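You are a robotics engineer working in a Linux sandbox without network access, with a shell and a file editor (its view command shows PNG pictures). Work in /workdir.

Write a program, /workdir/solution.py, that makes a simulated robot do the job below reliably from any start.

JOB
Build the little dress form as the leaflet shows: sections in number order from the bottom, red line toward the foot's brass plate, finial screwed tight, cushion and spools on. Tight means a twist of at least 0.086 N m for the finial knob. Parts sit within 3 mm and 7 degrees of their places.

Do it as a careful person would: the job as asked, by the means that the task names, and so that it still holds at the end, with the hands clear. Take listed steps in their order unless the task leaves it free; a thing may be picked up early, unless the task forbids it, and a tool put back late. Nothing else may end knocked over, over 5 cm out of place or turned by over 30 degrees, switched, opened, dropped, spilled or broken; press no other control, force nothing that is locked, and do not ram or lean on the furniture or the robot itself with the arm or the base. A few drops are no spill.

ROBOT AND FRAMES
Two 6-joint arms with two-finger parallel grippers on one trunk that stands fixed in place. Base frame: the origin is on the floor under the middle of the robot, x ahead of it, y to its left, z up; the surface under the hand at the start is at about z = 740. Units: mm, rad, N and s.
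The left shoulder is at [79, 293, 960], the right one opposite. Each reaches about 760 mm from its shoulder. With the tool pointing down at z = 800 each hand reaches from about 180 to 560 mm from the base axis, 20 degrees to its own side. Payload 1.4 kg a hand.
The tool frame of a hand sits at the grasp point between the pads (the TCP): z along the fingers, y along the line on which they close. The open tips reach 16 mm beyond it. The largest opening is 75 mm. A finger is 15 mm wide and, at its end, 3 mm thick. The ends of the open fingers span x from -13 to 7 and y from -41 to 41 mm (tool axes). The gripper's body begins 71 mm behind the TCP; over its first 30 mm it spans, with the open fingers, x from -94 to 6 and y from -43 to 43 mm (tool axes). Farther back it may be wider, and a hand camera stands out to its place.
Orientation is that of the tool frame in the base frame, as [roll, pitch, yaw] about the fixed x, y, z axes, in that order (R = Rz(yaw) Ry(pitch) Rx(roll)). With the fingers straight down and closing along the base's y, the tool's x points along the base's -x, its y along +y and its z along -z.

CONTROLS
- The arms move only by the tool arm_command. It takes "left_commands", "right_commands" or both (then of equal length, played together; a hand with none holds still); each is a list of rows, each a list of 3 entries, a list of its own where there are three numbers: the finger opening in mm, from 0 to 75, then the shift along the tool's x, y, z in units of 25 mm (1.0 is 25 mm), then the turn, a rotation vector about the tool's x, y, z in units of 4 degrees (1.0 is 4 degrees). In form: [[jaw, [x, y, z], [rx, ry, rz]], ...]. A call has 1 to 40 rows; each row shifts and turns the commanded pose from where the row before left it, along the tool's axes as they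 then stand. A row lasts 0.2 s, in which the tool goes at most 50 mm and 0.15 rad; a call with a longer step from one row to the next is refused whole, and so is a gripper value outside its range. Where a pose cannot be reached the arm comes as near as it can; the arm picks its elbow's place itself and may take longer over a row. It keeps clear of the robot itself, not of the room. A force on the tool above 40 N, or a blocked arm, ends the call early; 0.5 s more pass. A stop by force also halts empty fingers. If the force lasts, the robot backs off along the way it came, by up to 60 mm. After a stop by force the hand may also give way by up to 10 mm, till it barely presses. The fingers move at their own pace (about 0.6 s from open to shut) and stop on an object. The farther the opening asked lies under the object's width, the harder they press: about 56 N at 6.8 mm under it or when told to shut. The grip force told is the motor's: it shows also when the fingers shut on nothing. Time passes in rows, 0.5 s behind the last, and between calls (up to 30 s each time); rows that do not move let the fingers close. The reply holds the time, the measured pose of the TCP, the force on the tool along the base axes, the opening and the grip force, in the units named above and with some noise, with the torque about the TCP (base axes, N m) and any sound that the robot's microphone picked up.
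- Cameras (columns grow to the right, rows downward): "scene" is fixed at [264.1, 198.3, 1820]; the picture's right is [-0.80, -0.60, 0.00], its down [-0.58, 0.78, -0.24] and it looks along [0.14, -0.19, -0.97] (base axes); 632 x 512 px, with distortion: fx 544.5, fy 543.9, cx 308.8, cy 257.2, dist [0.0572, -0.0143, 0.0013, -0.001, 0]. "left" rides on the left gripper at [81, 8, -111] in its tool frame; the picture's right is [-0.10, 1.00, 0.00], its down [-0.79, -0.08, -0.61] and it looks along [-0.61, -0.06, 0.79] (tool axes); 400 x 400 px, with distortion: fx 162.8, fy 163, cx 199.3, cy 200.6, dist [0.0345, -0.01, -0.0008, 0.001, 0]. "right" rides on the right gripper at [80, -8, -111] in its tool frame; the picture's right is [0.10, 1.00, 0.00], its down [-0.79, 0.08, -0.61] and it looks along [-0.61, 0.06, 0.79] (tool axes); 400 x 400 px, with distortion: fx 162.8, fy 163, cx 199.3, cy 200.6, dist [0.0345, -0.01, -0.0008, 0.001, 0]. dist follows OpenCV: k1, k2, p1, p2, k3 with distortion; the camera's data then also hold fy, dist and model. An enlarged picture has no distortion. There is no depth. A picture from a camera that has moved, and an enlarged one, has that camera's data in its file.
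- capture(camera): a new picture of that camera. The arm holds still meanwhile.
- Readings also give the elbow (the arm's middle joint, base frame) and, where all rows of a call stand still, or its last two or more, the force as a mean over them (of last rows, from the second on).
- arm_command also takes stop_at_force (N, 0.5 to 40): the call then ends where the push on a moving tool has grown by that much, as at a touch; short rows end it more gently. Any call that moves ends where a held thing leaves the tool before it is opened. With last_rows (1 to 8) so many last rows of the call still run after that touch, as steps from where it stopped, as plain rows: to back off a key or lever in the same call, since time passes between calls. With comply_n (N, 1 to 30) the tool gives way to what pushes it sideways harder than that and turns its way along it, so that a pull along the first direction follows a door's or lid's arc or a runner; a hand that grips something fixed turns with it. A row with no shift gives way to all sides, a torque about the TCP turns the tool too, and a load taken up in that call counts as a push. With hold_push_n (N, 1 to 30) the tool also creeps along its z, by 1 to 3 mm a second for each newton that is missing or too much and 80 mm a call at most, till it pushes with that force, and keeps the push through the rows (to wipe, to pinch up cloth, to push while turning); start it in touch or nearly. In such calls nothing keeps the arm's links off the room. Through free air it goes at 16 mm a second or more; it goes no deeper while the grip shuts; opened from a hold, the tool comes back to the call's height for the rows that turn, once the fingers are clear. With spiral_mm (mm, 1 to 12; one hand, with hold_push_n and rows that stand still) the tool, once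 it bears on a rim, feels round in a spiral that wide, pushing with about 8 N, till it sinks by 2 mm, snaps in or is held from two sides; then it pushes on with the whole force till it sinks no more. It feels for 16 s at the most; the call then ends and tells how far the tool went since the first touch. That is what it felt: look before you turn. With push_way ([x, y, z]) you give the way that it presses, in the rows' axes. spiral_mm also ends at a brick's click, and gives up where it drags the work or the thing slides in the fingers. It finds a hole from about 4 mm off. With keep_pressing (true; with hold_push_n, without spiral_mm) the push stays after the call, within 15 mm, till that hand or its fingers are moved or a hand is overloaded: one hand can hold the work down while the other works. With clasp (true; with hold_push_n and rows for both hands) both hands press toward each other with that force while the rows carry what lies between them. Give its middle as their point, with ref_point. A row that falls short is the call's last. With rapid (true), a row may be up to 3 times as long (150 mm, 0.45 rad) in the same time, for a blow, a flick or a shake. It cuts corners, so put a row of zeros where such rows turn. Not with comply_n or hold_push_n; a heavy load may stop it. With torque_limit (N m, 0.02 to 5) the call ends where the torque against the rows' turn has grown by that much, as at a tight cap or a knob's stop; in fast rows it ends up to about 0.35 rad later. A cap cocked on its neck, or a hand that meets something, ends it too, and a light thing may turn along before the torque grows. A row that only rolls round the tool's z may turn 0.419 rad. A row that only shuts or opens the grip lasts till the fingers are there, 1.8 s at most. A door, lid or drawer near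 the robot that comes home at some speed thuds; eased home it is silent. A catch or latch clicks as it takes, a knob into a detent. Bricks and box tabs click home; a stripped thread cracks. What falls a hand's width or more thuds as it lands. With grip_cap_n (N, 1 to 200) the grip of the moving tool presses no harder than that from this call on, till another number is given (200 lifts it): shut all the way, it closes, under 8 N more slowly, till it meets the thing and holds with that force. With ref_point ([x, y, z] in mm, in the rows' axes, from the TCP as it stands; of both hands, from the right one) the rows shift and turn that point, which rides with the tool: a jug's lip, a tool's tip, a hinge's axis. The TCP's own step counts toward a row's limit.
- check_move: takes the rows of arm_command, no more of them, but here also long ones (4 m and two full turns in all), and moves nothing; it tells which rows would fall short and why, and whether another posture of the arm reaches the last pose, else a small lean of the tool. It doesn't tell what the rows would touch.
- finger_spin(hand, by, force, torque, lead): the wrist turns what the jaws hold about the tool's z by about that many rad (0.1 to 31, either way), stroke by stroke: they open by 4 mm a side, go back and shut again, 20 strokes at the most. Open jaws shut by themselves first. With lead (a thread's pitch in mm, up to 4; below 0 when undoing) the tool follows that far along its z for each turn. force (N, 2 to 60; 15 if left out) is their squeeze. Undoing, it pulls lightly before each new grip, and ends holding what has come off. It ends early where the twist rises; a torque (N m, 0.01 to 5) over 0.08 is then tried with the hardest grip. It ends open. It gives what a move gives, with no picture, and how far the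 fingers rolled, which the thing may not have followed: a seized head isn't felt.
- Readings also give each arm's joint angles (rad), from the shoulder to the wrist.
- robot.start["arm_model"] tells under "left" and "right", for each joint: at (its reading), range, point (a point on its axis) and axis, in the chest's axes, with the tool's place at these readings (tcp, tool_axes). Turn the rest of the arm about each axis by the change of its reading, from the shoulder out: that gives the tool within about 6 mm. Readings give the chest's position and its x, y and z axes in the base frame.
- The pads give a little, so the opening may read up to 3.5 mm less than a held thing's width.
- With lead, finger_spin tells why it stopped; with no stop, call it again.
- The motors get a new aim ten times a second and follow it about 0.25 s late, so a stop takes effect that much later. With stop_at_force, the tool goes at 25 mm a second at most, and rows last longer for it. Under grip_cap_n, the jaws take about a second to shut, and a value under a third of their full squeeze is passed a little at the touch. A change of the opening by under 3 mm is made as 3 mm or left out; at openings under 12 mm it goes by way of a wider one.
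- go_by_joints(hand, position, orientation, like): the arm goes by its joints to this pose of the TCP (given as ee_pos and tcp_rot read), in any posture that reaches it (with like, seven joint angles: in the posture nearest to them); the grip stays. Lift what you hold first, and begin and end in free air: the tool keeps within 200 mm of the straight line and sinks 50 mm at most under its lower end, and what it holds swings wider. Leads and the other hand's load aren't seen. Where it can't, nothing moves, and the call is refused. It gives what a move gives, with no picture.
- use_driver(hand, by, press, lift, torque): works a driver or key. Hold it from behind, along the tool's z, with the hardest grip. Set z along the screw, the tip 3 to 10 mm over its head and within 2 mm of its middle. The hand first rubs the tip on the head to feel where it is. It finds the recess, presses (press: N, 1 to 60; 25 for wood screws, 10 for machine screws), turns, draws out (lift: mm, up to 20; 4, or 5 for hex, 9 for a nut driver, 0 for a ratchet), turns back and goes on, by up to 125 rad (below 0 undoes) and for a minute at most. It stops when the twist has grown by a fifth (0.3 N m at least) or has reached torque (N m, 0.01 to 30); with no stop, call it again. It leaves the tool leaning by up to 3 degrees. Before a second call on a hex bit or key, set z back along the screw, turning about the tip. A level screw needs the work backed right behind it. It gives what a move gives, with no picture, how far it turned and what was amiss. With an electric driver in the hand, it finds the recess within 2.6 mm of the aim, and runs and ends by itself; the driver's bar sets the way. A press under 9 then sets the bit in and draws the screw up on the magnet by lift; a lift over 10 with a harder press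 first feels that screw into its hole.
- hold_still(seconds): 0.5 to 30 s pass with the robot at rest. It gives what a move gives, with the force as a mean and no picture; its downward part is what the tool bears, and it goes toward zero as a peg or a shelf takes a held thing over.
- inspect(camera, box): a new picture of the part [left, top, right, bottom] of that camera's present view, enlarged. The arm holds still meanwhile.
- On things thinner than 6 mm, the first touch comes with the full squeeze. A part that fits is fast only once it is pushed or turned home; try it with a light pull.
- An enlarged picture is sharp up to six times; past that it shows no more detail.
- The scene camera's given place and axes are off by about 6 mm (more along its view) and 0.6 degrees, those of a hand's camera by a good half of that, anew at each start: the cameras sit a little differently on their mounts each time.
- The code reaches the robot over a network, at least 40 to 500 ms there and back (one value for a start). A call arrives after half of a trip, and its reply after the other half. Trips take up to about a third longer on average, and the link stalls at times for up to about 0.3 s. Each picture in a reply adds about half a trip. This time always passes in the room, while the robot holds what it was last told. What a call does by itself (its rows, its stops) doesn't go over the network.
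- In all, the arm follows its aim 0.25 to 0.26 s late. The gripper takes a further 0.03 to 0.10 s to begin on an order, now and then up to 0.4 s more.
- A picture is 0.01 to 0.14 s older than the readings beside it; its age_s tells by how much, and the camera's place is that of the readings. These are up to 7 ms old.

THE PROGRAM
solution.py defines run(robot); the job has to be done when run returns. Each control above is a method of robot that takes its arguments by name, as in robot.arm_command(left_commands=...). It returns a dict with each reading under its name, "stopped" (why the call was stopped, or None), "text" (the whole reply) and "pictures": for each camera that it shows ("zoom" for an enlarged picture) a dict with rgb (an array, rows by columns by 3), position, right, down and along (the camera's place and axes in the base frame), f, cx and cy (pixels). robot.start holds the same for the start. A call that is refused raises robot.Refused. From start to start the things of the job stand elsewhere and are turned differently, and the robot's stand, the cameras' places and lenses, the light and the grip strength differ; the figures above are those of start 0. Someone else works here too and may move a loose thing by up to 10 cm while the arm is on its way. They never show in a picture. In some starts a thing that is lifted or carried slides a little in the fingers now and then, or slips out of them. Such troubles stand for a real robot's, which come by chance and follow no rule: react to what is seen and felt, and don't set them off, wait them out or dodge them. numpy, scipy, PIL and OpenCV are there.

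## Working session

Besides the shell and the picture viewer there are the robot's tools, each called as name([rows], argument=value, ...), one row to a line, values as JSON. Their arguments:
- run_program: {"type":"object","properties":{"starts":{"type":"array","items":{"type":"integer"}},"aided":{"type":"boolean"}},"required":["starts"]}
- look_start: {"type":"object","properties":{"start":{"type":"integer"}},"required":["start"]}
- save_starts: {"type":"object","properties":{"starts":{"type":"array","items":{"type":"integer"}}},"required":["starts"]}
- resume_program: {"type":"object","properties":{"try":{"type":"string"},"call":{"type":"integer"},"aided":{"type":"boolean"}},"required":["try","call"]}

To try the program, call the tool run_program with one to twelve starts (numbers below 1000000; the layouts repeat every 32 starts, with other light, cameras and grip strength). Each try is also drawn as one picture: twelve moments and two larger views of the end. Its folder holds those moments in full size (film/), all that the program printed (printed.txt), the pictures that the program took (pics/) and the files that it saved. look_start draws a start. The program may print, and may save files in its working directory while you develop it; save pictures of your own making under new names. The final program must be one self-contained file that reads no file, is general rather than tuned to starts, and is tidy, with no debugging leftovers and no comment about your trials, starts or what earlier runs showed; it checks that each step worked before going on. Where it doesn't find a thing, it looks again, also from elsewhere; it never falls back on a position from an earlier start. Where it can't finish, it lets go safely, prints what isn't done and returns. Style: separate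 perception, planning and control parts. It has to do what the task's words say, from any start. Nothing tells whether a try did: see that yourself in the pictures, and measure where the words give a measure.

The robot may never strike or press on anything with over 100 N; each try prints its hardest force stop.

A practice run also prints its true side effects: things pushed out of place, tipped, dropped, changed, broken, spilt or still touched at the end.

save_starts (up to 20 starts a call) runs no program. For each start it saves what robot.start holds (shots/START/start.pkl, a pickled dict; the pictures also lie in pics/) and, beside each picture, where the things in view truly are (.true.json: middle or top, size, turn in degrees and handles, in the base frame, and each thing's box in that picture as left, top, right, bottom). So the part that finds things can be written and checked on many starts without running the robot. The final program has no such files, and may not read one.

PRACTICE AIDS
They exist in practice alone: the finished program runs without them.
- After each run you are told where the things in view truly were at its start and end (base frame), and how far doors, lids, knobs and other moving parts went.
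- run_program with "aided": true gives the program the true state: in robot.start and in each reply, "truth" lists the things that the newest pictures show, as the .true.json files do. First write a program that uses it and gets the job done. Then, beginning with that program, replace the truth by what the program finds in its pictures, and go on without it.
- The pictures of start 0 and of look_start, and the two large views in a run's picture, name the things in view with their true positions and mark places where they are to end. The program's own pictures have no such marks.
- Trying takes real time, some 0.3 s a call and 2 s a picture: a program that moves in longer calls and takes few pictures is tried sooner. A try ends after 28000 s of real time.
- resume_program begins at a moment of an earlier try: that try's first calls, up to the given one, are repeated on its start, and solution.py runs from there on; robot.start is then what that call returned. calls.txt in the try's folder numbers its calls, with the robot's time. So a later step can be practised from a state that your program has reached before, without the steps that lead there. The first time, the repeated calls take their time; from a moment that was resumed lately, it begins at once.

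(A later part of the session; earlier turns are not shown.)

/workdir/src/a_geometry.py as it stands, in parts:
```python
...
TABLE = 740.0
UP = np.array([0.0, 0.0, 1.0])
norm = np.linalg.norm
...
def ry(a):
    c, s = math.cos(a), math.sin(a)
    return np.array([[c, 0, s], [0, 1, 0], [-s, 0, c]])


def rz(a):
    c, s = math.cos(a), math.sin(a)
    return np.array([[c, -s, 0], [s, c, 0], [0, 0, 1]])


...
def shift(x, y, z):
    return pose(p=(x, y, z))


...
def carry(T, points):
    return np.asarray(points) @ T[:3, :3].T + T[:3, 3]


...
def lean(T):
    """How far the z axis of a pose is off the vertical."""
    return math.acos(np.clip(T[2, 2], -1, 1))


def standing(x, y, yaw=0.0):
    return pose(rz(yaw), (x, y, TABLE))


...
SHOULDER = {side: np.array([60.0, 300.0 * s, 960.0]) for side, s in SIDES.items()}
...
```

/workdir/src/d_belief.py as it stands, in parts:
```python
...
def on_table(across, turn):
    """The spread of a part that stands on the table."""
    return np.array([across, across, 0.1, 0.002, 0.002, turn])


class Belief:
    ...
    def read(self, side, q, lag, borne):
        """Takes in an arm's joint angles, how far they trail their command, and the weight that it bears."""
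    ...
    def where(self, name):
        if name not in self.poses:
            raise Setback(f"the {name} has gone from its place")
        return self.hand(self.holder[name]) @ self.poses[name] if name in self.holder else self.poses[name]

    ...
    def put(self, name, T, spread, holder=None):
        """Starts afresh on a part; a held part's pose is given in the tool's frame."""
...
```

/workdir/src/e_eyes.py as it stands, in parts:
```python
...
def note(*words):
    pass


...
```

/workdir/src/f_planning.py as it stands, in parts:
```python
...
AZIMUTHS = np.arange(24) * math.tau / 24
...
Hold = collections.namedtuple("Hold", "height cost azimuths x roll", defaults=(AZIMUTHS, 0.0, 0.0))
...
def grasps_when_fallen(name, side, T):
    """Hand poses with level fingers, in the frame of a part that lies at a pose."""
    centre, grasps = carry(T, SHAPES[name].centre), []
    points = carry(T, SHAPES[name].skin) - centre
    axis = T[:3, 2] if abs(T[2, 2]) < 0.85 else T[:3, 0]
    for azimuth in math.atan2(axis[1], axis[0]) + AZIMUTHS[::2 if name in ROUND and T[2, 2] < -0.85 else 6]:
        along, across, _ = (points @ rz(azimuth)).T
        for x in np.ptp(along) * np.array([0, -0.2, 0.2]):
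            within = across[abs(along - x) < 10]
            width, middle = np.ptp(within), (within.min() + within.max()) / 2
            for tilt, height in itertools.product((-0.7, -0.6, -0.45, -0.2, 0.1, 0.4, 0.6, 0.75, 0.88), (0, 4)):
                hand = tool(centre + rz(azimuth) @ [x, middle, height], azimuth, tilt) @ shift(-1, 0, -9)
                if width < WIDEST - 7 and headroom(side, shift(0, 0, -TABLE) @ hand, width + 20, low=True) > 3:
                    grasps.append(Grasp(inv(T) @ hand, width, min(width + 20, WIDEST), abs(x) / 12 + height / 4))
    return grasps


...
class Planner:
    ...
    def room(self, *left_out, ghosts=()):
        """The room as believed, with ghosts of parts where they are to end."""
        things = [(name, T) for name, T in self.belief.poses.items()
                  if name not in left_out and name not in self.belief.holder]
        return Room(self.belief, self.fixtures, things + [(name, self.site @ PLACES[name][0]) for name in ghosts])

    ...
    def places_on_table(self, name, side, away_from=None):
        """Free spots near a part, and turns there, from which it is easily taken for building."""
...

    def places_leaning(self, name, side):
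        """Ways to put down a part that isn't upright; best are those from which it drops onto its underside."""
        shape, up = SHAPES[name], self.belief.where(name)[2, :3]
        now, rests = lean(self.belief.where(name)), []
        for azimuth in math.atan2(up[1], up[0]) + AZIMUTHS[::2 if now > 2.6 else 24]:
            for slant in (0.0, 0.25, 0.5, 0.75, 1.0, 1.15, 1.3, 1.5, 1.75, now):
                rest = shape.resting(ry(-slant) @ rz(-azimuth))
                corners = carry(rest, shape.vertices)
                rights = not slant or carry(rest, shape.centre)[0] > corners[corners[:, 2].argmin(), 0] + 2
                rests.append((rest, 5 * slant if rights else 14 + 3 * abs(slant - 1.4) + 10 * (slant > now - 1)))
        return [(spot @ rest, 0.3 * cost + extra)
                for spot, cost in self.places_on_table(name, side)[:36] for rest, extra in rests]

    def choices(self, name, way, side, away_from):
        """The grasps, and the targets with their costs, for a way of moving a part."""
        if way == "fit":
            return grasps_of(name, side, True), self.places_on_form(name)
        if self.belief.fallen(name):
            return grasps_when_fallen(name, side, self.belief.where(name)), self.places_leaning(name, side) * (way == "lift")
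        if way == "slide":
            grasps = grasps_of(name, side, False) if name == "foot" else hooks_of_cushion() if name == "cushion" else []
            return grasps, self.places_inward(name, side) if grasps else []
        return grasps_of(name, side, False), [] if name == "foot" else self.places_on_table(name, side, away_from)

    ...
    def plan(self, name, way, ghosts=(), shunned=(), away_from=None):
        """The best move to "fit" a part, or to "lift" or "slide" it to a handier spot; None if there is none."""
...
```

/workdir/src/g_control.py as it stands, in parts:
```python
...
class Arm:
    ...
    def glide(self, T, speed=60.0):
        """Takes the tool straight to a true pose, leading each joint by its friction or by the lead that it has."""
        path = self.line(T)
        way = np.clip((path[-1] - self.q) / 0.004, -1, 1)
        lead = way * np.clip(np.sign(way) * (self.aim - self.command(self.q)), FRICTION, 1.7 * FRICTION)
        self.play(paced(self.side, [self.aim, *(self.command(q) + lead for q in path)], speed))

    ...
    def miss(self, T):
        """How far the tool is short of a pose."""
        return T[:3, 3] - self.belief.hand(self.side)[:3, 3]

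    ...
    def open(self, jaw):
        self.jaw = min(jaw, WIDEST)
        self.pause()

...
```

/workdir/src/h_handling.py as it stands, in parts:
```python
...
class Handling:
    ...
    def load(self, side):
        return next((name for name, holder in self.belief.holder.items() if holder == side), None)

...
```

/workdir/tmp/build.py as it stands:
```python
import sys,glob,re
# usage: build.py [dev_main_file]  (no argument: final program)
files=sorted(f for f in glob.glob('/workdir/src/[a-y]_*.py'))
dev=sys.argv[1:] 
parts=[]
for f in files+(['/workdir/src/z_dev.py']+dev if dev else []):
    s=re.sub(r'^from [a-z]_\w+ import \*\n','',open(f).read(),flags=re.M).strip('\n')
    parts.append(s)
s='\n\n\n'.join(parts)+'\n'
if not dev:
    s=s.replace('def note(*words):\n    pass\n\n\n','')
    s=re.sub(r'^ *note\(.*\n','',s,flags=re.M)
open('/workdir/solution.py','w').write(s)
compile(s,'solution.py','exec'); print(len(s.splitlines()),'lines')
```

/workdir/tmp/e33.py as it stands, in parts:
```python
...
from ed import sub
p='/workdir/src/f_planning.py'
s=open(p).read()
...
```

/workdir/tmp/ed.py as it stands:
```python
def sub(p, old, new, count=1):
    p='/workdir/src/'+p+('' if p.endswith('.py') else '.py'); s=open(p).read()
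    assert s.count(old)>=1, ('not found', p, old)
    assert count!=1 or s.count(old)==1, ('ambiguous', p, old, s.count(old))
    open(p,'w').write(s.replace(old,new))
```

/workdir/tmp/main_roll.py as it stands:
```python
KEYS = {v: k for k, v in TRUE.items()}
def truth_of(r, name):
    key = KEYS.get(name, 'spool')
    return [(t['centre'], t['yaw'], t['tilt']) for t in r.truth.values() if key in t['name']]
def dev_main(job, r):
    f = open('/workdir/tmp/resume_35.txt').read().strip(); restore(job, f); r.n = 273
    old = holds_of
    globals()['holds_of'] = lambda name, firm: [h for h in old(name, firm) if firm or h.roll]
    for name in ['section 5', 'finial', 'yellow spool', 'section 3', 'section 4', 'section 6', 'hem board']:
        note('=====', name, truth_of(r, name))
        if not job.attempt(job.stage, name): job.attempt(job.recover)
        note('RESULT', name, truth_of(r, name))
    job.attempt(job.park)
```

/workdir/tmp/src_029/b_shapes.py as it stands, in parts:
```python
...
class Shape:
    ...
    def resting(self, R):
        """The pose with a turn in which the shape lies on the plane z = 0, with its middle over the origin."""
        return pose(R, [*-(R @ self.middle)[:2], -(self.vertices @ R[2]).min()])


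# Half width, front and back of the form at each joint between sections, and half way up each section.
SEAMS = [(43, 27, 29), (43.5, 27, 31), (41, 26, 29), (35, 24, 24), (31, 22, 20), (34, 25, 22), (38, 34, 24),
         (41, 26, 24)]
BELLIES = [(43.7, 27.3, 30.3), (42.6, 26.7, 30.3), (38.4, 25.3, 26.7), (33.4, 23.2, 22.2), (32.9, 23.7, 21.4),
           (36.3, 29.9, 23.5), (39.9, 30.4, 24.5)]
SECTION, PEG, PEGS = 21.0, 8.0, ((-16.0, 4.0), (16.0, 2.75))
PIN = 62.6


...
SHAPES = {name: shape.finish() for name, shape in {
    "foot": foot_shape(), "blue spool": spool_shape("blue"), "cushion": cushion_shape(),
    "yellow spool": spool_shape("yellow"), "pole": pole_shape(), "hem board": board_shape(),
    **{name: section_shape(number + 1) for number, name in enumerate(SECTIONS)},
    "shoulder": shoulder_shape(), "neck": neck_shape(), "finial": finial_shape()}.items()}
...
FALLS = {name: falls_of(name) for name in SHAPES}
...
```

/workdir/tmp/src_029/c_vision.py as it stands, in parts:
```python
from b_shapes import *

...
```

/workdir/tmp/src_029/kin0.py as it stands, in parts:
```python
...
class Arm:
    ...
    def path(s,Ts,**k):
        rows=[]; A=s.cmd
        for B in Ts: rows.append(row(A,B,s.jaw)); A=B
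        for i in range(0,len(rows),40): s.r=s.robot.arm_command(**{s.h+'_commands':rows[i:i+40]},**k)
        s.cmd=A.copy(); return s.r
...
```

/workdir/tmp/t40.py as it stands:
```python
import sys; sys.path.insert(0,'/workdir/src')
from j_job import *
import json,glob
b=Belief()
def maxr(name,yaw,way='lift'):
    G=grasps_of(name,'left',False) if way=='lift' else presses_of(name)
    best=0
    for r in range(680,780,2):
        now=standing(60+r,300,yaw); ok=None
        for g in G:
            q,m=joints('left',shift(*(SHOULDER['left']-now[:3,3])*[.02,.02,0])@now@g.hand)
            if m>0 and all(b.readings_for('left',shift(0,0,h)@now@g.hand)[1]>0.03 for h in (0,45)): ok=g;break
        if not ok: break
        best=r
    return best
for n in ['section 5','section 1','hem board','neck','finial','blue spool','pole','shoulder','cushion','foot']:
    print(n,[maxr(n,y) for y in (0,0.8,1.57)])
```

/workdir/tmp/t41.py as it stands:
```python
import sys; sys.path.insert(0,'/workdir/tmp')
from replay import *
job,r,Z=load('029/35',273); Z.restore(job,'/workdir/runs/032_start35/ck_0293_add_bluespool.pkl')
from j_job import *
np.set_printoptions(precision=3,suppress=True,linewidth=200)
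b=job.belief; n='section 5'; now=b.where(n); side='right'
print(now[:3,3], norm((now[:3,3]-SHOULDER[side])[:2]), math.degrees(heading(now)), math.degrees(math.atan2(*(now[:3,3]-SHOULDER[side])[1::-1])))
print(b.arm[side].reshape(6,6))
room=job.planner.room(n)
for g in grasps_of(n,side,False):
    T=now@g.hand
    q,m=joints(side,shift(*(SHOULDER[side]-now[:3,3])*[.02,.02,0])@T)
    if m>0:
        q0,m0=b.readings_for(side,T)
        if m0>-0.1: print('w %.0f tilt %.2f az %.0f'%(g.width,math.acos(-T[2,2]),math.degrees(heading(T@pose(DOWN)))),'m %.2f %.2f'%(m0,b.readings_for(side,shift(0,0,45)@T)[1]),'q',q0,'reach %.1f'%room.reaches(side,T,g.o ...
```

```bash
cd /workdir && grep -v -E 'measure .* True|settle|slide None' runs/035_start35/log.txt | cut -c1-170 | head -90
```

```text
[c273 p0 t407] ===== section 5 [([750.0, -506.0, 754.0], 40.0, 0)] 
[c273 p0 t407] plan section 5 lift right 14.71 1.08 0.00 
[c285 p3 t430] at [ 0.9 -0.5 -4. ] 
[c286 p3 t431] again glide [-0.2  1.2 -1.9] 
[c287 p3 t432] again glide [ 0.2  0.5 -1.4] 
[c288 p3 t433] sunk [-2.3  1.  -1. ] [-5.5  1.4  0.8] 
[c289 p3 t435] gripped section 5 gap 0.00 width 7.73 force [-2.4  1.   1.7] moved [-3.8  0.1 -3.2] 
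[c289 p3 t435] SETBACK the fingers didn't close on the section 5 
[c293 p4 t439] RESULT section 5 [([749.0, -507.0, 755.0], 43.0, 0)] 
[c293 p4 t439] ===== finial [([603.0, -307.0, 754.0], -12.0, 0)] 
[c293 p4 t439] plan finial lift right 9.66 0.97 0.00 
[c300 p7 t453] at [-1.1 -1.8 -3.7] 
[c301 p7 t454] again glide [ 0.5 -1.8  1.2] 
[c302 p7 t455] again glide [ 0.6 -1.9  0.4] 
[c303 p7 t456] sunk [-2.4  0.   2. ] [-1.5 -0.2  1.1] 
[c304 p7 t458] gripped finial gap 15.50 width 17.73 force [0.7 1.4 2. ] moved [-3.   0.7  1.5] 
[c306 p8 t460] lifted finial gap 15.50 force [ 2.  -0.2 -1.1] moved [-1.4  1.7  1.5 -0.8  1.6  0. ] 
[c312 p10 t472] down [-0.9  1.6 -0.6] [-0.3  0.4  0. ] 
[c315 p11 t475] RESULT finial [([567.0, -387.0, 754.0], 57.0, 0)] 
[c315 p11 t475] ===== yellow spool [([475.0, -415.0, 756.0], -46.0, 0), ([524.0, -502.0, 756.0], -40.0, 0)] 
[c315 p11 t475] plan yellow spool lift right 10.37 0.97 0.00 
[c323 p14 t492] at [-2.3  0.1 -4.3] 
[c324 p14 t493] again glide [0.3 0.4 0.6] 
[c325 p14 t494] sunk [ 0.5 -0.5  5.4] [0.8 0.1 0.5] 
[c326 p14 t496] gripped yellow spool gap 27.80 width 29.10 force [-1.9  0.2  1.1] moved [-3.6  0.4  1.7] 
[c328 p15 t497] measure yellow spool q=0.24 n=69 px=0.19 False 2.80  chi=2
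[c328 p15 t497] lifted yellow spool gap 27.80 force [ 0.8  0.1 -0.9] moved [-5.6 -2.4  7.2 -8.6 21.3  0. ] 
[c331 p16 t504] measure cushion q=0.25 n=5 px=2.84 False 0.98  chi=2
[c331 p16 t504] measure neck q=0.00 n=0 px=2.37 False 0.78  chi=1
[c332 p17 t504] SETBACK there is no room to put the yellow spool down 
[c335 p18 t507] measure neck q=0.41 n=7 px=2.34 False 0.68  chi=1
[c342 p21 t520] down [ 0.2 -0.6  0.6] [-1.9  0.9  1.9] 
[c345 p22 t523] RESULT yellow spool [([475.0, -415.0, 756.0], -46.0, 0), ([461.0, -506.0, 756.0], -59.0, 0)] 
[c345 p22 t523] ===== section 3 [([509.0, -287.0, 755.0], -178.0, 0)] 
[c345 p22 t523] plan section 3 lift right 10.90 0.97 0.00 
[c353 p25 t539] at [ 0.1  1.1 -1.5] 
[c354 p25 t540] again glide [-0.4  1.3 -1.1] 
[c355 p25 t541] sunk [-4.1  0.3 -0.6] [-0.3  0.1  2.4] 
[c356 p25 t542] gripped section 3 gap 0.00 width 7.73 force [-1.1  0.3  0.8] moved [-4.6  0.3 -0.8] 
[c356 p25 t542] SETBACK the fingers didn't close on the section 3 
[c359 p26 t546] RESULT section 3 [([504.0, -286.0, 755.0], -175.0, 0)] 
[c359 p26 t546] ===== section 4 [([572.0, 233.0, 755.0], -68.0, 0)] 
[c359 p26 t546] plan section 4 lift left 12.19 0.97 0.00 
[c368 p29 t563] at [ 1.2  0.1 -1.6] 
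[c369 p29 t564] again glide [-0.1  0.4 -1.5] 
[c370 p29 t565] sunk [-4.5 -0.3 -1.3] [-1.3  1.3  2.3] 
[c371 p29 t567] gripped section 4 gap 0.00 width 8.00 force [0.4 0.4 1. ] moved [-5.4 -0.9 -2.2] 
[c371 p29 t567] SETBACK the fingers didn't close on the section 4 
[c374 p30 t570] RESULT section 4 [([572.0, 232.0, 755.0], -67.0, 0)] 
[c374 p30 t570] ===== section 6 [([468.0, 237.0, 755.0], -109.0, 0)] 
[c374 p30 t570] plan section 6 lift left 12.41 0.97 0.00 
[c382 p33 t585] at [-0.2 -0.2 -1.5] 
[c383 p33 t586] sunk [-4.4  0.1 -0.9] [-1.2  0.   2.3] 
[c384 p33 t588] gripped section 6 gap 0.00 width 8.00 force [-1.2  0.1  0.7] moved [-5.2 -0.5 -2. ] 
[c384 p33 t588] SETBACK the fingers didn't close on the section 6 
[c387 p34 t591] RESULT section 6 [([467.0, 237.0, 755.0], -108.0, 0)] 
[c387 p34 t591] ===== hem board [([403.0, -332.0, 753.0], 91.0, 0)] 
[c387 p34 t591] plan hem board lift right 11.90 0.97 0.00 
[c393 p36 t602] measure section 5 q=0.35 n=11 px=3.17 False 1.13  chi=6
[c396 p37 t609] at [-2.5 -1.4 -1.6] 
[c397 p37 t611] again glide [-2.1 -0.2 -1.2] 
[c398 p37 t612] again glide [-1.  -0.8 -1. ] 
[c399 p37 t613] sunk [-5.9 -1.3 -0.9] [-0.5 -0.8  1.7] 
[c400 p37 t614] gripped hem board gap 0.00 width 8.00 force [-0.3  1.1  2.8] moved [-5.5  0.6 -0.5] 
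[c400 p37 t614] SETBACK the fingers didn't close on the hem board 
[c403 p38 t618] measure section 5 q=0.40 n=12 px=3.11 False 1.07  chi=1
[c403 p38 t618] measure neck q=0.45 n=13 px=1.80 False 0.76  chi=2
[c403 p38 t618] RESULT hem board [([402.0, -332.0, 753.0], 90.0, 0)] 
[c405 p38 t623] cpu 10.51 
```

```bash
cd /workdir && cat > tmp/e35.py <<'E'
import sys; sys.path.insert(0,'/workdir/tmp')
from ed import sub
sub('f_planning','Hold(19.5, 5, roll=0.55)','Hold(18, 5, roll=0.55)')
sub('f_planning','(3.9, 9, 0.5)','(2.2, 8, 0.3)')
sub('f_planning','Hold(24, 1.5), Hold(22, 6, roll=0.45)]','Hold(24, 1.5), Hold(27, 4)]')
sub('f_planning','(10 if roll else 20)','(8 if roll else 20)')
sub('f_planning','''                    edge = [x, 0, height] + rz(azimuth) @ [6 * math.sin(tilt) - 8 * math.cos(tilt) - short, middle, 0]
''','''                    past = -0.5 if x and roll else 6 * math.sin(tilt) - 8 * math.cos(tilt) - short
                    edge = [x, 0, height] + rz(azimuth) @ [past, middle, 0]
''')
sub('h_handling','''        if abs(T[2, 1]) > 0.1:
            arm.glide(shift(0, 0, -4.5) @ T, 25)
            note("sunk", arm.miss(T), arm.force)
''','')
sub('h_handling',''' A rolled hand first rests a finger on it."""''','''"""''')
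E
python3 tmp/e35.py; python3 tmp/t40.py; python3 tmp/t41.py | tail -n +8;  sed -i "s/'finial', 'yellow spool', //" tmp/main_roll.py; python3 tmp/build.py tmp/main_roll.py
```

```text
section 5 [750, 744, 734]
section 1 [750, 744, 734]
hem board [742, 738, 726]
neck [720, 720, 720]
finial [736, 736, 736]
blue spool [738, 738, 738]
pole [762, 754, 762]
shoulder [740, 740, 740]
cushion [718, 718, 718]
foot [714, 0, 714]
w 8 tilt 1.03 az -51 m 0.02 0.03 q [-0.306  1.524 -1.134 -1.371  0.061  0.367] reach -1.0 head 8.7
w 8 tilt 1.03 az 11 m -0.09 -0.07 q [-0.256  1.575 -1.239 -1.315  0.104 -0.207] reach -1.0 head 12.9
w 8 tilt 1.08 az 14 m 0.18 0.20 q [-0.255  1.464 -0.97  -1.524  0.107 -0.21 ] reach 2.5 head 5.5
w 8 tilt 1.03 az 26 m -0.02 -0.01 q [-0.314  1.541 -1.172 -1.337 -0.17  -0.374] reach -1.0 head 12.9
w 8 tilt 1.08 az 29 m 0.20 0.22 q [-0.316  1.453 -0.95  -1.522 -0.178 -0.365] reach 5.5 head 5.5
2488 lines
```

resume_program(try="029_start35", call=273, aided=true)

```text
start 35: the program ran to its end; ended at 596 s after 115 calls; force stops 0; side effects: none; picture: runs/036_start35/film.png
truly, at the start (base frame, mm): iron foot middle [473.0, -121.0, 763.0], turned -87.0 degrees; pin cushion ring middle [590.0, -11.0, 750.0], turned -105.0 degrees; turned pole middle [739.0, 58.0, 786.0], turned -126.0 degrees; hem board middle [403.0, -332.0, 753.0], turned 91.0 degrees; hem section middle [366.0, -479.0, 754.0], turned -23.0 degrees; hip section middle [311.0, 114.0, 754.0], turned -38.0 degrees; seat section middle [334.0, -80.0, 755.0], turned 131.0 degrees; belly section middle [710.0, 131.0, 754.0], turned -136.0 degrees; waist section middle [750.0, -506.0, 754.0], turned 40.0 degrees; rib section middle [477.0, 243.0, 754.0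], turned -160.0 degrees; bust section middle [321.0, -269.0, 754.0], turned 82.0 degrees; shoulder section middle [473.0, 70.0, 763.0], turned -38.0 degrees; neck piece middle [591.0, -153.0, 749.0], turned -49.0 degrees; short thread spool middle [475.0, -415.0, 756.0], turned -46.0 degrees; short thread spool middle [524.0, -502.0, 756.0], turned -40.0 degrees; finial knob middle [603.0, -307.0, 754.0], turned -12.0 degrees
truly, at the end (base frame, mm): iron foot middle [350.0, -3.0, 763.0], turned -91.0 degrees; pin cushion ring middle [590.0, -11.0, 750.0], turned -105.0 degrees; turned pole middle [411.0, 295.0, 786.0], turned -43.0 degrees; hem board middle [406.0, -343.0, 753.0], turned 133.0 degrees; hem section middle [364.0, -483.0, 755.0], turned 70.0 degrees; hip section middle [334.0, 259.0, 754.0], turned -29.0 degrees; seat section middle [509.0, -247.0, 755.0], turned -173.0 degrees; belly section middle [573.0, 235.0, 754.0], turned -67.0 degrees; waist section middle [447.0, -586.0, 755.0], turned 84.0 degrees; rib section middle [467.0, 234.0, 755.0], turned -88.0 degrees; bust section middle [321.0, -269.0, 754.0], turned 82.0 degrees; shoulder section middle [473.0, 70.0, 763.0], turned -38.0 degrees; neck piece middle [591.0, -153.0, 749.0], turned -49.0 degrees; short thread spool middle [475.0, -415.0, 756.0], turned -46.0 degrees; short thread spool middle [524.0, -502.0, 756.0], turned -40.0 degrees; finial knob middle [603.0, -307.0, 754.0], turned -12.0 degrees
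```

```bash
cd /workdir && grep -v -E 'measure |settle|slide None' runs/036_start35/log.txt | cut -c1-170 | head -90
```

```text
[c273 p0 t407] ===== section 5 [([750.0, -506.0, 754.0], 40.0, 0)] 
[c273 p0 t407] plan section 5 lift right 16.29 1.08 0.00 
[c285 p3 t430] at [-0.2 -0.6 -4.1] 
[c286 p3 t431] again glide [-0.6 -1.3 -1.8] 
[c287 p3 t432] again glide [-0.1  0.9 -1.5] 
[c288 p3 t434] gripped section 5 gap 6.70 width 8.00 force [-2.4  1.4  3.2] moved [-3.2  1.  -5.4] 
[c291 p4 t436] lifted section 5 gap 6.70 force [ 2.5 -0.7 -1.3] moved [-3.9 -0.9 -4.3 -5.6  8.4  4.7] 
[c297 p6 t450] down [ 0.2  2.1 -0.2] [-1.3  1.4  0.7] 
[c300 p7 t454] RESULT section 5 [([447.0, -586.0, 755.0], 84.0, 0)] 
[c300 p7 t454] ===== section 3 [([509.0, -287.0, 755.0], -178.0, 0)] 
[c300 p7 t454] plan section 3 lift right 10.21 0.97 0.00 
[c308 p10 t470] at [-1.   0.2 -2.9] 
[c309 p10 t471] again glide [-1.5  0.1 -1. ] 
[c310 p10 t473] gripped section 3 gap 6.70 width 8.00 force [-0.1  0.1  1.8] moved [-5.6 -0.4 -4.4] 
[c312 p11 t474] lifted section 3 gap 6.30 force [-1.2 -0.3 -0.9] moved [ 3.7  5.5  0.7  9.  -6.2  8.9] 
[c318 p13 t484] down [-1.2  0.  -0.5] [-0.1 -0.4  0.6] 
[c321 p14 t487] RESULT section 3 [([509.0, -247.0, 755.0], -173.0, 0)] 
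[c321 p14 t487] ===== section 4 [([572.0, 233.0, 755.0], -68.0, 0)] 
[c321 p14 t487] plan section 4 lift left 11.37 0.97 0.00 
[c330 p17 t504] at [-0.6  1.8 -1.8] 
[c331 p17 t506] again glide [-1.4  2.6 -1.6] 
[c332 p17 t506] again glide [-1.   1.2 -1.6] 
[c333 p17 t511] again ease [-2.  -3.8 -2.9] 
[c334 p17 t512] again glide [-0.4  3.1 -1.6] 
[c335 p17 t513] gripped section 4 gap 6.70 width 8.00 force [ 0.  -0.8  2.3] moved [-0.5  2.8 -1.9] 
[c337 p18 t514] lifted section 4 gap 5.90 force [ 1.5 -0.5 -1. ] moved [-3.5  1.  -3.8 -2.7  6.3  2.2] 
[c343 p20 t524] down [-1.3 -0.6 -1. ] [0.6 0.5 1.1] 
[c346 p21 t527] RESULT section 4 [([573.0, 235.0, 754.0], -67.0, 0)] 
[c346 p21 t527] ===== section 6 [([468.0, 237.0, 755.0], -109.0, 0)] 
[c346 p21 t527] plan section 6 lift left 11.62 0.97 0.00 
[c353 p24 t538] at [ 0.2  1.4 -1.1] 
[c354 p24 t539] gripped section 6 gap 7.00 width 8.00 force [-1.  -1.1  3.6] moved [ 0.1  1.6 -1.1] 
[c356 p25 t541] lifted section 6 gap 6.30 force [-0.4 -0.3 -1.4] moved [-3.5 -1.9 -2.9 -7.6  5.4  1.3] 
[c362 p27 t551] down [-0.3  0.6 -1. ] [ 0.  -0.8  1. ] 
[c365 p28 t554] RESULT section 6 [([467.0, 234.0, 755.0], -88.0, 0)] 
[c365 p28 t554] ===== hem board [([403.0, -332.0, 753.0], 91.0, 0)] 
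[c365 p28 t554] plan hem board lift right 11.00 0.97 0.00 
[c374 p31 t572] at [-0.9 -1.5 -1.1] 
[c375 p31 t574] gripped hem board gap 7.00 width 7.73 force [-0.5  0.5  2.3] moved [-3.4 -0.7 -3.5] 
[c377 p32 t575] lifted hem board gap 6.70 force [ 1.   0.2 -1.6] moved [-3.5  2.5 -4.3  2.3  9.2  4.4] 
[c383 p34 t587] down [ 0.  -0.6 -0.1] [-1.6 -0.5  3.4] 
[c386 p35 t590] RESULT hem board [([406.0, -343.0, 753.0], 133.0, 0)] 
[c388 p35 t596] cpu 7.36 
```

```bash
cd /workdir && python3 - <<'E'
import sys; sys.path.insert(0,'/workdir/tmp')
from ed import sub
sub('f_planning','0.97, 1.03, 1.08,','0.97, 1.02, 1.05, 1.08,')
sub('f_planning','TILTS[-7:]','TILTS[-8:]')
E
for f in runs/0{24,27,29,32}_*/log.txt; do grep -v 'measure\|plan ' $f | grep -B3 'DROPPED' | cut -c1-130 | sed "s|^|$(echo $f | cut -c6-16) |"; done | grep -v '^.* --$' | head -70
```

```text
024_start3/ [c460 p196 t859] gripped section 1 gap 57.60 width 57.98 force [ 0.5  0.4 -0.3] moved [0.9 0.1 0.5] 
024_start3/ [c462 p197 t860] lifted section 1 gap 57.60 force [ 1.1  0.6 -1.1] slid [-1.4 -0.3 -0.3 -0.1  0.1 -0. ] 
024_start3/ [c468 p199 t872] SETBACK the section 1 isn't in the hand as it should be 
024_start3/ [c469 p199 t873] DROPPED section 1 
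024_start6/ chest position: [-0.1, 0.1, 960.2]
024_start6/ chest axes: [[1.0, 0.0, 0.0], [0.0, 1.0, 0.0], [0.0, 0.0, 1.0]]
024_start6/ heard: thud
024_start6/ [c548 p250 t1077] DROPPED neck 
024_start7/ [c724 p300 t1459] gripped section 7 gap 56.20 width 56.50 force [-0.7 -0.2  1.3] moved [-3.2 -0.1 -0.7] 
024_start7/ [c726 p301 t1460] lifted section 7 gap 54.60 force [ 0.1 -0.2 -1. ] slid [ 1.4  0.2 -2.4  4.1 -0.1 -0.7] 
024_start7/ [c732 p303 t1472] SETBACK the section 7 isn't in the hand as it should be 
024_start7/ [c733 p303 t1473] DROPPED section 7 
027_start32 [c573 p223 t1210] again glide [ 0.2 -0.5  0.8] 
027_start32 [c574 p223 t1213] gripped section 7 gap 56.90 width 56.50 force [-1.9  0.9  2. ] moved [-1.3 -0.4  1.7] 
027_start32 [c576 p224 t1215] lifted section 7 gap 55.40 force [ 0.4  0.4 -1.8] slid [ 0.5  0.5  0.5  3.3  0.3 -0. ] 
027_start32 [c578 p224 t1221] DROPPED section 7 
027_start34 [c149 p69 t244] gripped foot gap 19.90 width 20.00 force [-2.1  1.1  0.6] moved [1.  0.2 1.1] 
027_start34 [c152 p69 t249] hoist 11.50 [1.3 0.1 3.8] [ -0.4   0.5 -11.7] 
027_start34 [c153 p70 t249] lifted foot gap 19.90 force [ -0.4   0.5 -11.7] slid [ 0.2  1.4  0.4  0.2 -0.2  0. ] 
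027_start34 [c155 p70 t254] DROPPED foot 
029_start69 [c494 p193 t971] gripped section 6 gap 56.90 width 55.86 force [-0.2 -0.2  0.3] moved [-0.2  0.   2.1] 
029_start69 [c496 p194 t972] lifted section 6 gap 56.90 force [-0.4 -0.1 -0.6] slid [ 0.1  0.5  2.   0.2 -0.1 -0.5] 
029_start69 [c503 p197 t982] SETBACK the section 6 isn't in the hand as it should be 
029_start69 [c504 p197 t984] DROPPED section 6 
029_start73 [c360 p134 t679] settle [-0.9 -0.7 -0.5] 
029_start73 [c362 p135 t681] at [ 0.3 -0.3 -0.1] 
029_start73 [c363 p135 t684] gripped hem board gap 55.40 width 56.00 force [0.5 0.4 0.5] moved [ 1.5 -0.3  1.7] 
029_start73 [c365 p135 t688] DROPPED hem board 
029_start73 [c490 p183 t929] at [-0.7 -0.1 -0.9] 
029_start73 [c491 p183 t933] gripped section 4 gap 46.20 width 46.62 force [ 0.3 -1.1  1.1] moved [0.1 0.  0. ] 
029_start73 [c493 p184 t934] lifted section 4 gap 40.90 force [-0.3 -0.5 -0.3] slid [ -0.1   0.  -24.1   0.3   0.3   0.2] 
029_start73 [c495 p184 t936] DROPPED section 4 
029_start73 [c505 p189 t950] at [-0.7  1.3  0.3] 
029_start73 [c506 p189 t953] gripped section 4 gap 46.20 width 46.62 force [-1.  -0.3 -0.2] moved [ 0.4 -0.   1.2] 
029_start73 [c514 p192 t963] SETBACK the section 4 isn't in the hand as it should be 
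029_start73 [c515 p192 t965] DROPPED section 4 
029_start75 chest position: [-0.0, 0.0, 960.1]
029_start75 chest axes: [[1.0, 0.0, 0.0], [0.0, 1.0, 0.0], [0.0, 0.0, 1.0]]
029_start75 heard: thud
029_start75 [c525 p200 t905] DROPPED section 5 
029_start79 [c539 p208 t1178] gripped section 6 gap 56.80 width 55.86 force [-0.6 -0.5  2.3] moved [ 1.1 -0.2  0.5] 
029_start79 [c541 p209 t1180] lifted section 6 gap 56.80 force [ 0.5  0.9 -1.2] slid [-0.9  0.3  0.5 -0.3 -0.  -0.3] 
029_start79 [c548 p212 t1197] SETBACK the section 6 isn't in the hand as it should be 
029_start79 [c549 p212 t1199] DROPPED section 6 
```

```bash
cd /workdir && cat > tmp/t43.py <<'E'
import glob,pickle,re,numpy as np
for d in sorted(glob.glob('runs/0[23][0-9]_*')):
    n=int(d[5:8])
    if n not in (24,25,27,29,32): continue
    try: L=pickle.load(open(d+'/log.pkl','rb'))
    except Exception: continue
    for side in ('left','right'):
        held=None;prev=None
        for i,(name,k,r) in enumerate(L):
            if side+'_finger_gap' not in r: continue
            g=r[side+'_finger_gap']; rows=k.get(side+'_commands')
            if rows and rows[-1][0]>0: held=None
            if rows and 'grip_cap_n' in k and g>2: held=(r['time'],g,r[side+'_ee_pos'])
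            elif held and (g<1.5 or 'left the tool' in str(r['stopped'])):
                print(d[5:],i,name,'w %.0f'%held[1],'dt %.1f..%.1f'%(prev['time']-held[0],r['time']-held[0]),'from',np.round(held[2]),'prev',np.round(prev[side+'_ee_pos']),'at',np.round(r[side+'_ee_pos']),str(r['stopped'])[:18]); held=None
            prev=r
E
python3 tmp/t43.py
```

```text
024_start3 463 arm_command w 58 dt 1.4..4.6 from [ 357. -455.  757.] prev [ 356. -456.  779.] at [ 392. -372.  805.] stopped in row 10 
024_start6 547 arm_command w 29 dt 1.7..5.6 from [ 460. -198.  760.] prev [ 461. -199.  781.] at [438. -61. 987.] stopped in row 11 
024_start7 727 arm_command w 56 dt 1.3..6.3 from [ 493. -237.  762.] prev [ 492. -237.  783.] at [ 292. -176.  991.] stopped in row 13 
027_start32 577 arm_command w 57 dt 1.9..6.1 from [ 572. -378.  755.] prev [ 571. -378.  774.] at [ 531. -297.  864.] stopped in row 6 (
027_start34 154 arm_command w 20 dt 4.9..8.0 from [497.  48. 771.] prev [495.  46. 789.] at [381. -28. 840.] stopped in row 9 (
029_start69 497 arm_command w 57 dt 1.5..4.6 from [329. 193. 757.] prev [329. 193. 779.] at [310. 161. 833.] stopped in row 9 (
029_start73 494 arm_command w 46 dt 1.6..2.6 from [363. 418. 759.] prev [363. 418. 783.] at [364. 417. 784.] stopped in row 1 (
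029_start73 507 arm_command w 46 dt 0.0..2.0 from [362. 416. 756.] prev [362. 416. 756.] at [364. 416. 779.] stopped in row 4 (
029_start73 364 arm_command w 55 dt 0.0..3.0 from [ 415. -425.  760.] prev [ 415. -425.  760.] at [ 416. -426.  784.] stopped in row 4 (
029_start75 524 arm_command w 46 dt 1.4..6.0 from [ 389. -448.  759.] prev [ 388. -448.  781.] at [ 446. -115.  948.] stopped in row 16 
029_start79 542 arm_command w 57 dt 1.8..6.4 from [377. 289. 757.] prev [376. 288. 780.] at [305. 136. 958.] stopped in row 11 
```

```bash
cd /workdir && cat tmp/t9.py; echo ------; cat tmp/t10.py; ls runs/028_start*/ck_* | head -40
```

```text
import sys; sys.path.insert(0,'/workdir/tmp')
from replay import *
job,r,Z=load(sys.argv[1],int(sys.argv[2]),'/workdir/src',0,False)
from z_dev import *
np.set_printoptions(precision=2,suppress=True,linewidth=200)
P=job.planner; name=sys.argv[3]; now=job.belief.where(name); print(now[:3,3],now[:3,2]); room=P.room(name)
for side in SIDES:
    T=[t for t in sorted(P.places_leaning(name,side),key=lambda t:t[1]) if lean(t[0])<0.1]
    for g in grasps_when_fallen(name,now):
        H=now@g.hand; c=room.reaches(side,H,g.opening,HOVER)
        if c>3 and abs(g.hand[2,2])<0.6 or 0:
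            hr=headroom(g.hand,g.width+12,True)
            if hr>-10: print(side,'tilt %.2f'%math.acos(-H[2,2]),'in part',g.hand[:3,3],'z',g.hand[:3,2],'x',g.hand[:3,0],'c %.1f'%c,'headroom %.1f'%hr,P.best_end(name,side,g.hand,g.width,False,T,room,math.inf)[1])
------
import sys; sys.path.insert(0,'/workdir/tmp')
from replay import *
np.set_printoptions(precision=2,suppress=True,linewidth=200)
job,r,Z=load(sys.argv[1],int(sys.argv[2])-5,sys.argv[3],int(sys.argv[2]),True)
from z_dev import *
old=Z.Job.slide
def slide(self,move):
    now=self.belief.where(move.name)
    print(move.name,'now',now[:3,3],math.degrees(heading(now)),'target',move.target[:3,3]); H=move.grasp.hand
    print('tip in part',carry(H,[0,0,16]),'tool z in part',H[:3,2],'x',H[:3,0],'y',H[:3,1]); print('pull dir in part',now[:3,:3].T@(move.target[:3,3]-now[:3,3]))
    old(self,move)
Z.Job.slide=slide
go(job)
runs/028_start0/ck_0132_find_pole.pkl
runs/028_start0/ck_0141_stage_pole.pkl
runs/028_start0/ck_0163_stage_pole.pkl
runs/028_start0/ck_0185_stage_pole.pkl
runs/028_start0/ck_0205_stage_pole.pkl
runs/028_start0/ck_0226_stage_pole.pkl
runs/028_start0/ck_0247_stage_pole.pkl
runs/028_start0/ck_0268_stage_pole.pkl
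runs/028_start0/ck_0288_stage_pole.pkl
runs/028_start0/ck_0309_stage_pole.pkl
runs/028_start1/ck_0127_find_bluespool.pkl
runs/028_start1/ck_0143_stage_bluespool.pkl
runs/028_start1/ck_0170_find_bluespool.pkl
runs/028_start1/ck_0181_stage_bluespool.pkl
runs/028_start1/ck_0203_find_bluespool.pkl
runs/028_start1/ck_0236_find_shoulder.pkl
runs/028_start1/ck_0266_stage_shoulder.pkl
runs/028_start1/ck_0280_stage_shoulder.pkl
runs/028_start1/ck_0289_stage_shoulder.pkl
runs/028_start1/ck_0306_stage_shoulder.pkl
runs/028_start1/ck_0316_stage_shoulder.pkl
runs/028_start1/ck_0333_stage_shoulder.pkl
runs/028_start1/ck_0347_stage_shoulder.pkl
runs/028_start1/ck_0357_stage_shoulder.pkl
runs/028_start1/ck_0367_stage_shoulder.pkl
runs/028_start2/ck_0123_find_hemboard.pkl
runs/028_start2/ck_0134_stage_hemboard.pkl
runs/028_start2/ck_0159_find_hemboard.pkl
runs/028_start2/ck_0197_stage_pole.pkl
runs/028_start2/ck_0220_stage_pole.pkl
runs/028_start2/ck_0242_stage_pole.pkl
runs/028_start2/ck_0262_find_pole.pkl
runs/028_start2/ck_0266_stage_pole.pkl
runs/028_start2/ck_0287_find_pole.pkl
runs/028_start2/ck_0291_stage_pole.pkl
runs/028_start2/ck_0311_find_pole.pkl
runs/028_start2/ck_0315_stage_pole.pkl
runs/028_start2/ck_0335_find_pole.pkl
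runs/028_start2/ck_0339_stage_pole.pkl
runs/028_start2/ck_0360_find_pole.pkl
```

```bash
cd /workdir && cat > tmp/t44.py <<'E'
import sys,time; sys.path.insert(0,'/workdir/tmp')
from replay import *
ck=sorted(glob.glob('/workdir/runs/029_start44/ck_*add_pole*'))[0]
job,r,Z=load('029/44',int(ck.split('ck_')[1][:4]),'/workdir/src',0,True)
from z_dev import *
np.set_printoptions(precision=2,suppress=True,linewidth=200)
P=job.planner; b=job.belief; rng=np.random.default_rng(1)
for name in sys.argv[2:]:
    keep=b.poses[name].copy(); S=SHAPES[name]
    for F in FALLS[name]:
        res=[];t0=time.time()
        for k in range(int(sys.argv[1])):
            tree=cKDTree(P.room(name).points[:,:2])
            while True:
                x,y=rng.uniform(270,600),rng.uniform(-450,450)
                if tree.query([x,y])[0]>S.size/2+12: break
            b.put(name,standing(x,y,rng.uniform(0,6.28))@F,on_table(1,.02)); s=''
            for step in range(4):
                m=P.plan(name,'lift')
                if m is None: s+='X'; break
                T=m.target; c=carry(T,S.vertices); low=c[c[:,2].argmin()]; up=T[:3,2]; cen=carry(T,S.centre)
                s+='%.1f'%lean(T)
                if lean(T)<0.05 or (cen-low)[:2]@up[:2]<0: s+='!'; break
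                s+='>'
                G=min(FALLS[name],key=lambda G:abs(lean(G)-lean(T)))
                R=Rotation.from_rotvec(np.cross(UP,up)/max(norm(np.cross(UP,up)),1e-6)*(lean(G)-lean(T))).as_matrix()@T[:3,:3]
                b.put(name,shift(*cen[:2],TABLE)@S.resting(R),on_table(1,.02))
            res.append(s)
        print(name,'lean %.2f'%lean(F),'ok %d/%d'%(sum('!' in s for s in res),len(res)),' '.join(res),'%.0fs'%(time.time()-t0),flush=True)
    b.put(name,keep,on_table(1,.02))
E
python3 tmp/t44.py 8 pole shoulder "section 3" "hem board" neck finial
```

```text
pole lean 1.57 ok 8/8 0.0! 0.0! 0.0! 0.0! 1.6! 1.6! 0.0! 0.0! 4s
shoulder lean 2.04 ok 8/8 1.0! 1.0! 1.0! 1.0! 1.0! 1.0! 1.0! 1.0! 7s
shoulder lean 2.09 ok 8/8 1.0! 1.0! 1.0! 1.0! 1.0! 1.0! 1.0! 1.0! 6s
section 3 lean 1.68 ok 8/8 0.8! 0.8! 0.8! 0.8! 0.5! 0.8! 0.8! 0.8! 7s
section 3 lean 2.83 ok 8/8 1.8! 1.8! 1.1! 1.8! 1.1! 1.8! 1.8! 1.8! 8s
section 3 lean 2.78 ok 8/8 1.5>0.5! 1.5>0.8! 1.8>0.5! 1.1! 1.8>0.8! 1.8>0.5! 1.8>0.8! 1.8>0.5! 14s
section 3 lean 1.83 ok 8/8 0.8! 0.8! 1.0! 0.8! 1.0! 0.8! 0.8! 0.8! 9s
hem board lean 1.57 ok 8/8 0.5! 0.5! 0.5! 0.5! 0.5! 0.5! 0.8! 0.5! 6s
hem board lean 3.14 ok 8/8 1.3! 1.3! 1.3! 1.3! 1.3! 1.3! 1.3! 1.3! 7s
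hem board lean 2.88 ok 8/8 1.3! 2.9! 1.3! 1.3! 1.3! 1.3! 1.3! 1.3! 9s
hem board lean 1.57 ok 8/8 0.5! 0.5! 0.5! 0.5! 0.8! 0.8! 0.8! 0.8! 6s
neck lean 1.73 ok 8/8 0.3! 0.3! 0.8! 0.8! 0.5! 0.5! 0.8! 0.5! 11s
neck lean 3.14 ok 8/8 1.8! 1.8! 1.8! 1.8! 1.8! 1.8! 1.8! 1.8! 39s
finial lean 1.99 ok 8/8 0.8! 0.5! 0.5! 2.0! 0.5! 2.0! 2.0! 0.8! 12s
```

```bash
cd /workdir && cat > tmp/e36.py <<'E'
import sys; sys.path.insert(0,'/workdir/tmp')
from ed import sub
p='/workdir/src/f_planning.py'
s=open(p).read()
a=s.index('    def places_leaning('); b=s.index('    def choices(')
s=s[:a]+'''    def places_leaning(self, name, side):
        """Ways to put down a part that isn't upright. Best are those from which it drops onto its underside,
        next best those that leave it on its side with its top away from the robot."""
        shape, up = SHAPES[name], self.belief.where(name)[2, :3]
        now, places = lean(self.belief.where(name)), []
        spots = self.places_on_table(name, side)[:36]
        for azimuth in math.atan2(up[1], up[0]) + AZIMUTHS[::2 if now > 2.6 else 24]:
            for slant in (0.0, 0.25, 0.5, 0.75, 1.0, 1.15, 1.3, 1.5, 1.75, now):
                rest = shape.resting(ry(-slant) @ rz(-azimuth))
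                end = slant and shape.topples(azimuth, slant + 0.1)
                cost = 14 + 3 * abs(end - 1.4) + 10 * (end > now - 1) if end else 5 * slant
                for spot, extra in spots:
                    outward = (spot[:3, 3] - SHOULDER[side])[:2]
                    facing = spot[:2, 0] @ outward / norm(outward)
                    places.append((spot @ rest, cost + 0.3 * extra + bool(end) * 3 * (1 + facing)))
        return places

'''+s[b:]
open(p,'w').write(s)
sub('b_shapes','''-(self.vertices @ R[2]).min()])
''','''-(self.vertices @ R[2]).min()])

    def topples(self, azimuth, slant):
        """The slant in which the shape comes to rest from another one, with the same side of it raised."""
        slants = np.linspace(0, math.pi, 61)
        ups = np.column_stack([np.sin(slants), 0 * slants, np.cos(slants)]) @ rz(-azimuth)
        heights, k = ((self.centre - self.vertices) @ ups.T).max(0), abs(slants - slant).argmin()
        while (lowest := min(range(max(k - 1, 0), min(k + 2, 61)), key=heights.__getitem__)) != k:
            k = lowest
        return slants[k]
''')
sub('f_planning','np.array([0, -0.2, 0.2])','np.array([0, -0.2, 0.2] + [-0.33, 0.33] * (name == "pole"))')
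sub('f_planning','(-0.7, -0.6, -0.45, -0.2, 0.1,','(-0.7, -0.6, -0.45, -0.3, -0.15, 0.1,')
E
python3 tmp/e36.py; python3 - <<'E'
s=open('/workdir/tmp/t44.py').read()
s=s.replace("if lean(T)<0.05 or (cen-low)[:2]@up[:2]<0: s+='!'; break","u=T[2,:3]; end=S.topples(math.atan2(u[1],u[0]),lean(T))\n                if end==0: s+='!'; break")
s=s.replace("G=min(FALLS[name],key=lambda G:abs(lean(G)-lean(T)))\n","pass\n").replace("lean(G)-lean(T)","end-lean(T)")
open('/workdir/tmp/t44.py','w').write(s)
E
python3 tmp/t44.py 8 pole shoulder "section 1" "section 3" "section 5" "section 7" "hem board" neck finial cushion "blue spool"
```

```text
pole lean 1.57 ok 8/8 0.0! 0.0! 0.0! 0.0! 1.8>1.8>0.0! 1.8>0.0! 0.0! 0.0! 8s
shoulder lean 2.04 ok 8/8 1.0! 1.0! 1.0! 1.0! 1.0! 1.0! 1.0! 1.0! 8s
shoulder lean 2.09 ok 8/8 1.0! 1.0! 1.0! 1.0! 1.0! 1.0! 1.0! 1.0! 7s
section 1 lean 1.57 ok 8/8 0.8! 0.5! 0.5! 0.5! 0.5! 0.5! 0.5! 0.5! 5s
section 1 lean 2.88 ok 8/8 1.8>0.5! 1.8>0.5! 1.8>0.5! 1.8>0.5! 1.1! 1.8>0.5! 1.8>0.5! 1.1! 15s
section 1 lean 1.47 ok 8/8 0.5! 0.5! 0.5! 0.5! 0.5! 0.5! 0.5! 0.5! 6s
section 3 lean 1.68 ok 8/8 0.8! 0.8! 0.8! 0.8! 0.8! 0.5! 0.8! 0.8! 5s
section 3 lean 2.83 ok 8/8 1.8>0.8! 1.8>0.8! 1.1! 1.8>0.8! 1.8>0.8! 1.8>0.8! 1.8>0.8! 1.8>0.8! 13s
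section 3 lean 2.78 ok 8/8 1.8>0.8! 1.8>0.8! 1.8>0.8! 1.8>0.8! 1.8>0.8! 1.8>0.8! 1.8>0.8! 1.8>0.8! 17s
section 3 lean 1.83 ok 8/8 0.8! 0.8! 0.8! 0.8! 0.8! 0.8! 0.8! 0.8! 8s
section 5 lean 1.41 ok 8/8 0.3! 0.5! 0.5! 0.5! 0.0! 0.3! 0.5! 0.5! 7s
section 5 lean 2.83 ok 8/8 1.8>0.5! 1.8>0.5! 1.8>0.5! 1.8>0.5! 1.8>0.5! 1.8>0.5! 1.8>0.5! 1.8>0.5! 19s
section 5 lean 2.78 ok 8/8 1.8>0.5! 1.8>0.5! 1.8>0.5! 1.8>0.5! 1.8>0.5! 1.8>0.5! 1.8>0.5! 1.8>0.5! 18s
section 5 lean 1.47 ok 8/8 0.5! 0.5! 0.5! 0.5! 0.5! 0.3! 0.5! 0.3! 8s
section 7 lean 2.83 ok 8/8 1.8>0.5! 1.8>0.5! 1.8>0.5! 1.1! 1.8>0.5! 1.8>0.5! 1.8>0.5! 1.8>0.5! 10s
section 7 lean 1.57 ok 8/8 0.5! 0.8! 0.5! 0.5! 0.8! 0.5! 0.5! 0.5! 6s
hem board lean 1.57 ok 8/8 0.5! 0.5! 0.5! 0.5! 0.5! 0.8! 0.5! 0.5! 5s
hem board lean 3.14 ok 8/8 1.3! 1.3! 1.3! 1.3! 1.3! 1.3! 1.3! 1.3! 5s
hem board lean 2.88 ok 8/8 1.3! 1.3! 1.3! 1.3! 1.3! 1.3! 1.3! 1.3! 7s
hem board lean 1.57 ok 8/8 0.5! 0.5! 0.5! 0.5! 0.5! 0.5! 0.8! 0.8! 5s
neck lean 1.73 ok 8/8 0.8! 0.8! 0.8! 0.8! 0.8! 0.5! 0.8! 0.8! 7s
neck lean 3.14 ok 8/8 1.8>0.8! 1.8>0.8! 1.8>0.8! 1.8>0.8! 1.8>0.8! 1.8>0.8! 1.8>0.5! 1.8>0.8! 39s
finial lean 1.99 ok 5/8 0.5! 0.5! 2.0>0.8! 0.8! 0.5! 2.0>2.0>2.0>2.0> 2.0>2.0>2.0>2.0> 2.0>2.0>2.0>2.0> 15s
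blue spool lean 1.57 ok 8/8 0.5! 0.3! 0.5! 0.3! 0.3! 0.5! 0.5! 0.3! 9s
```

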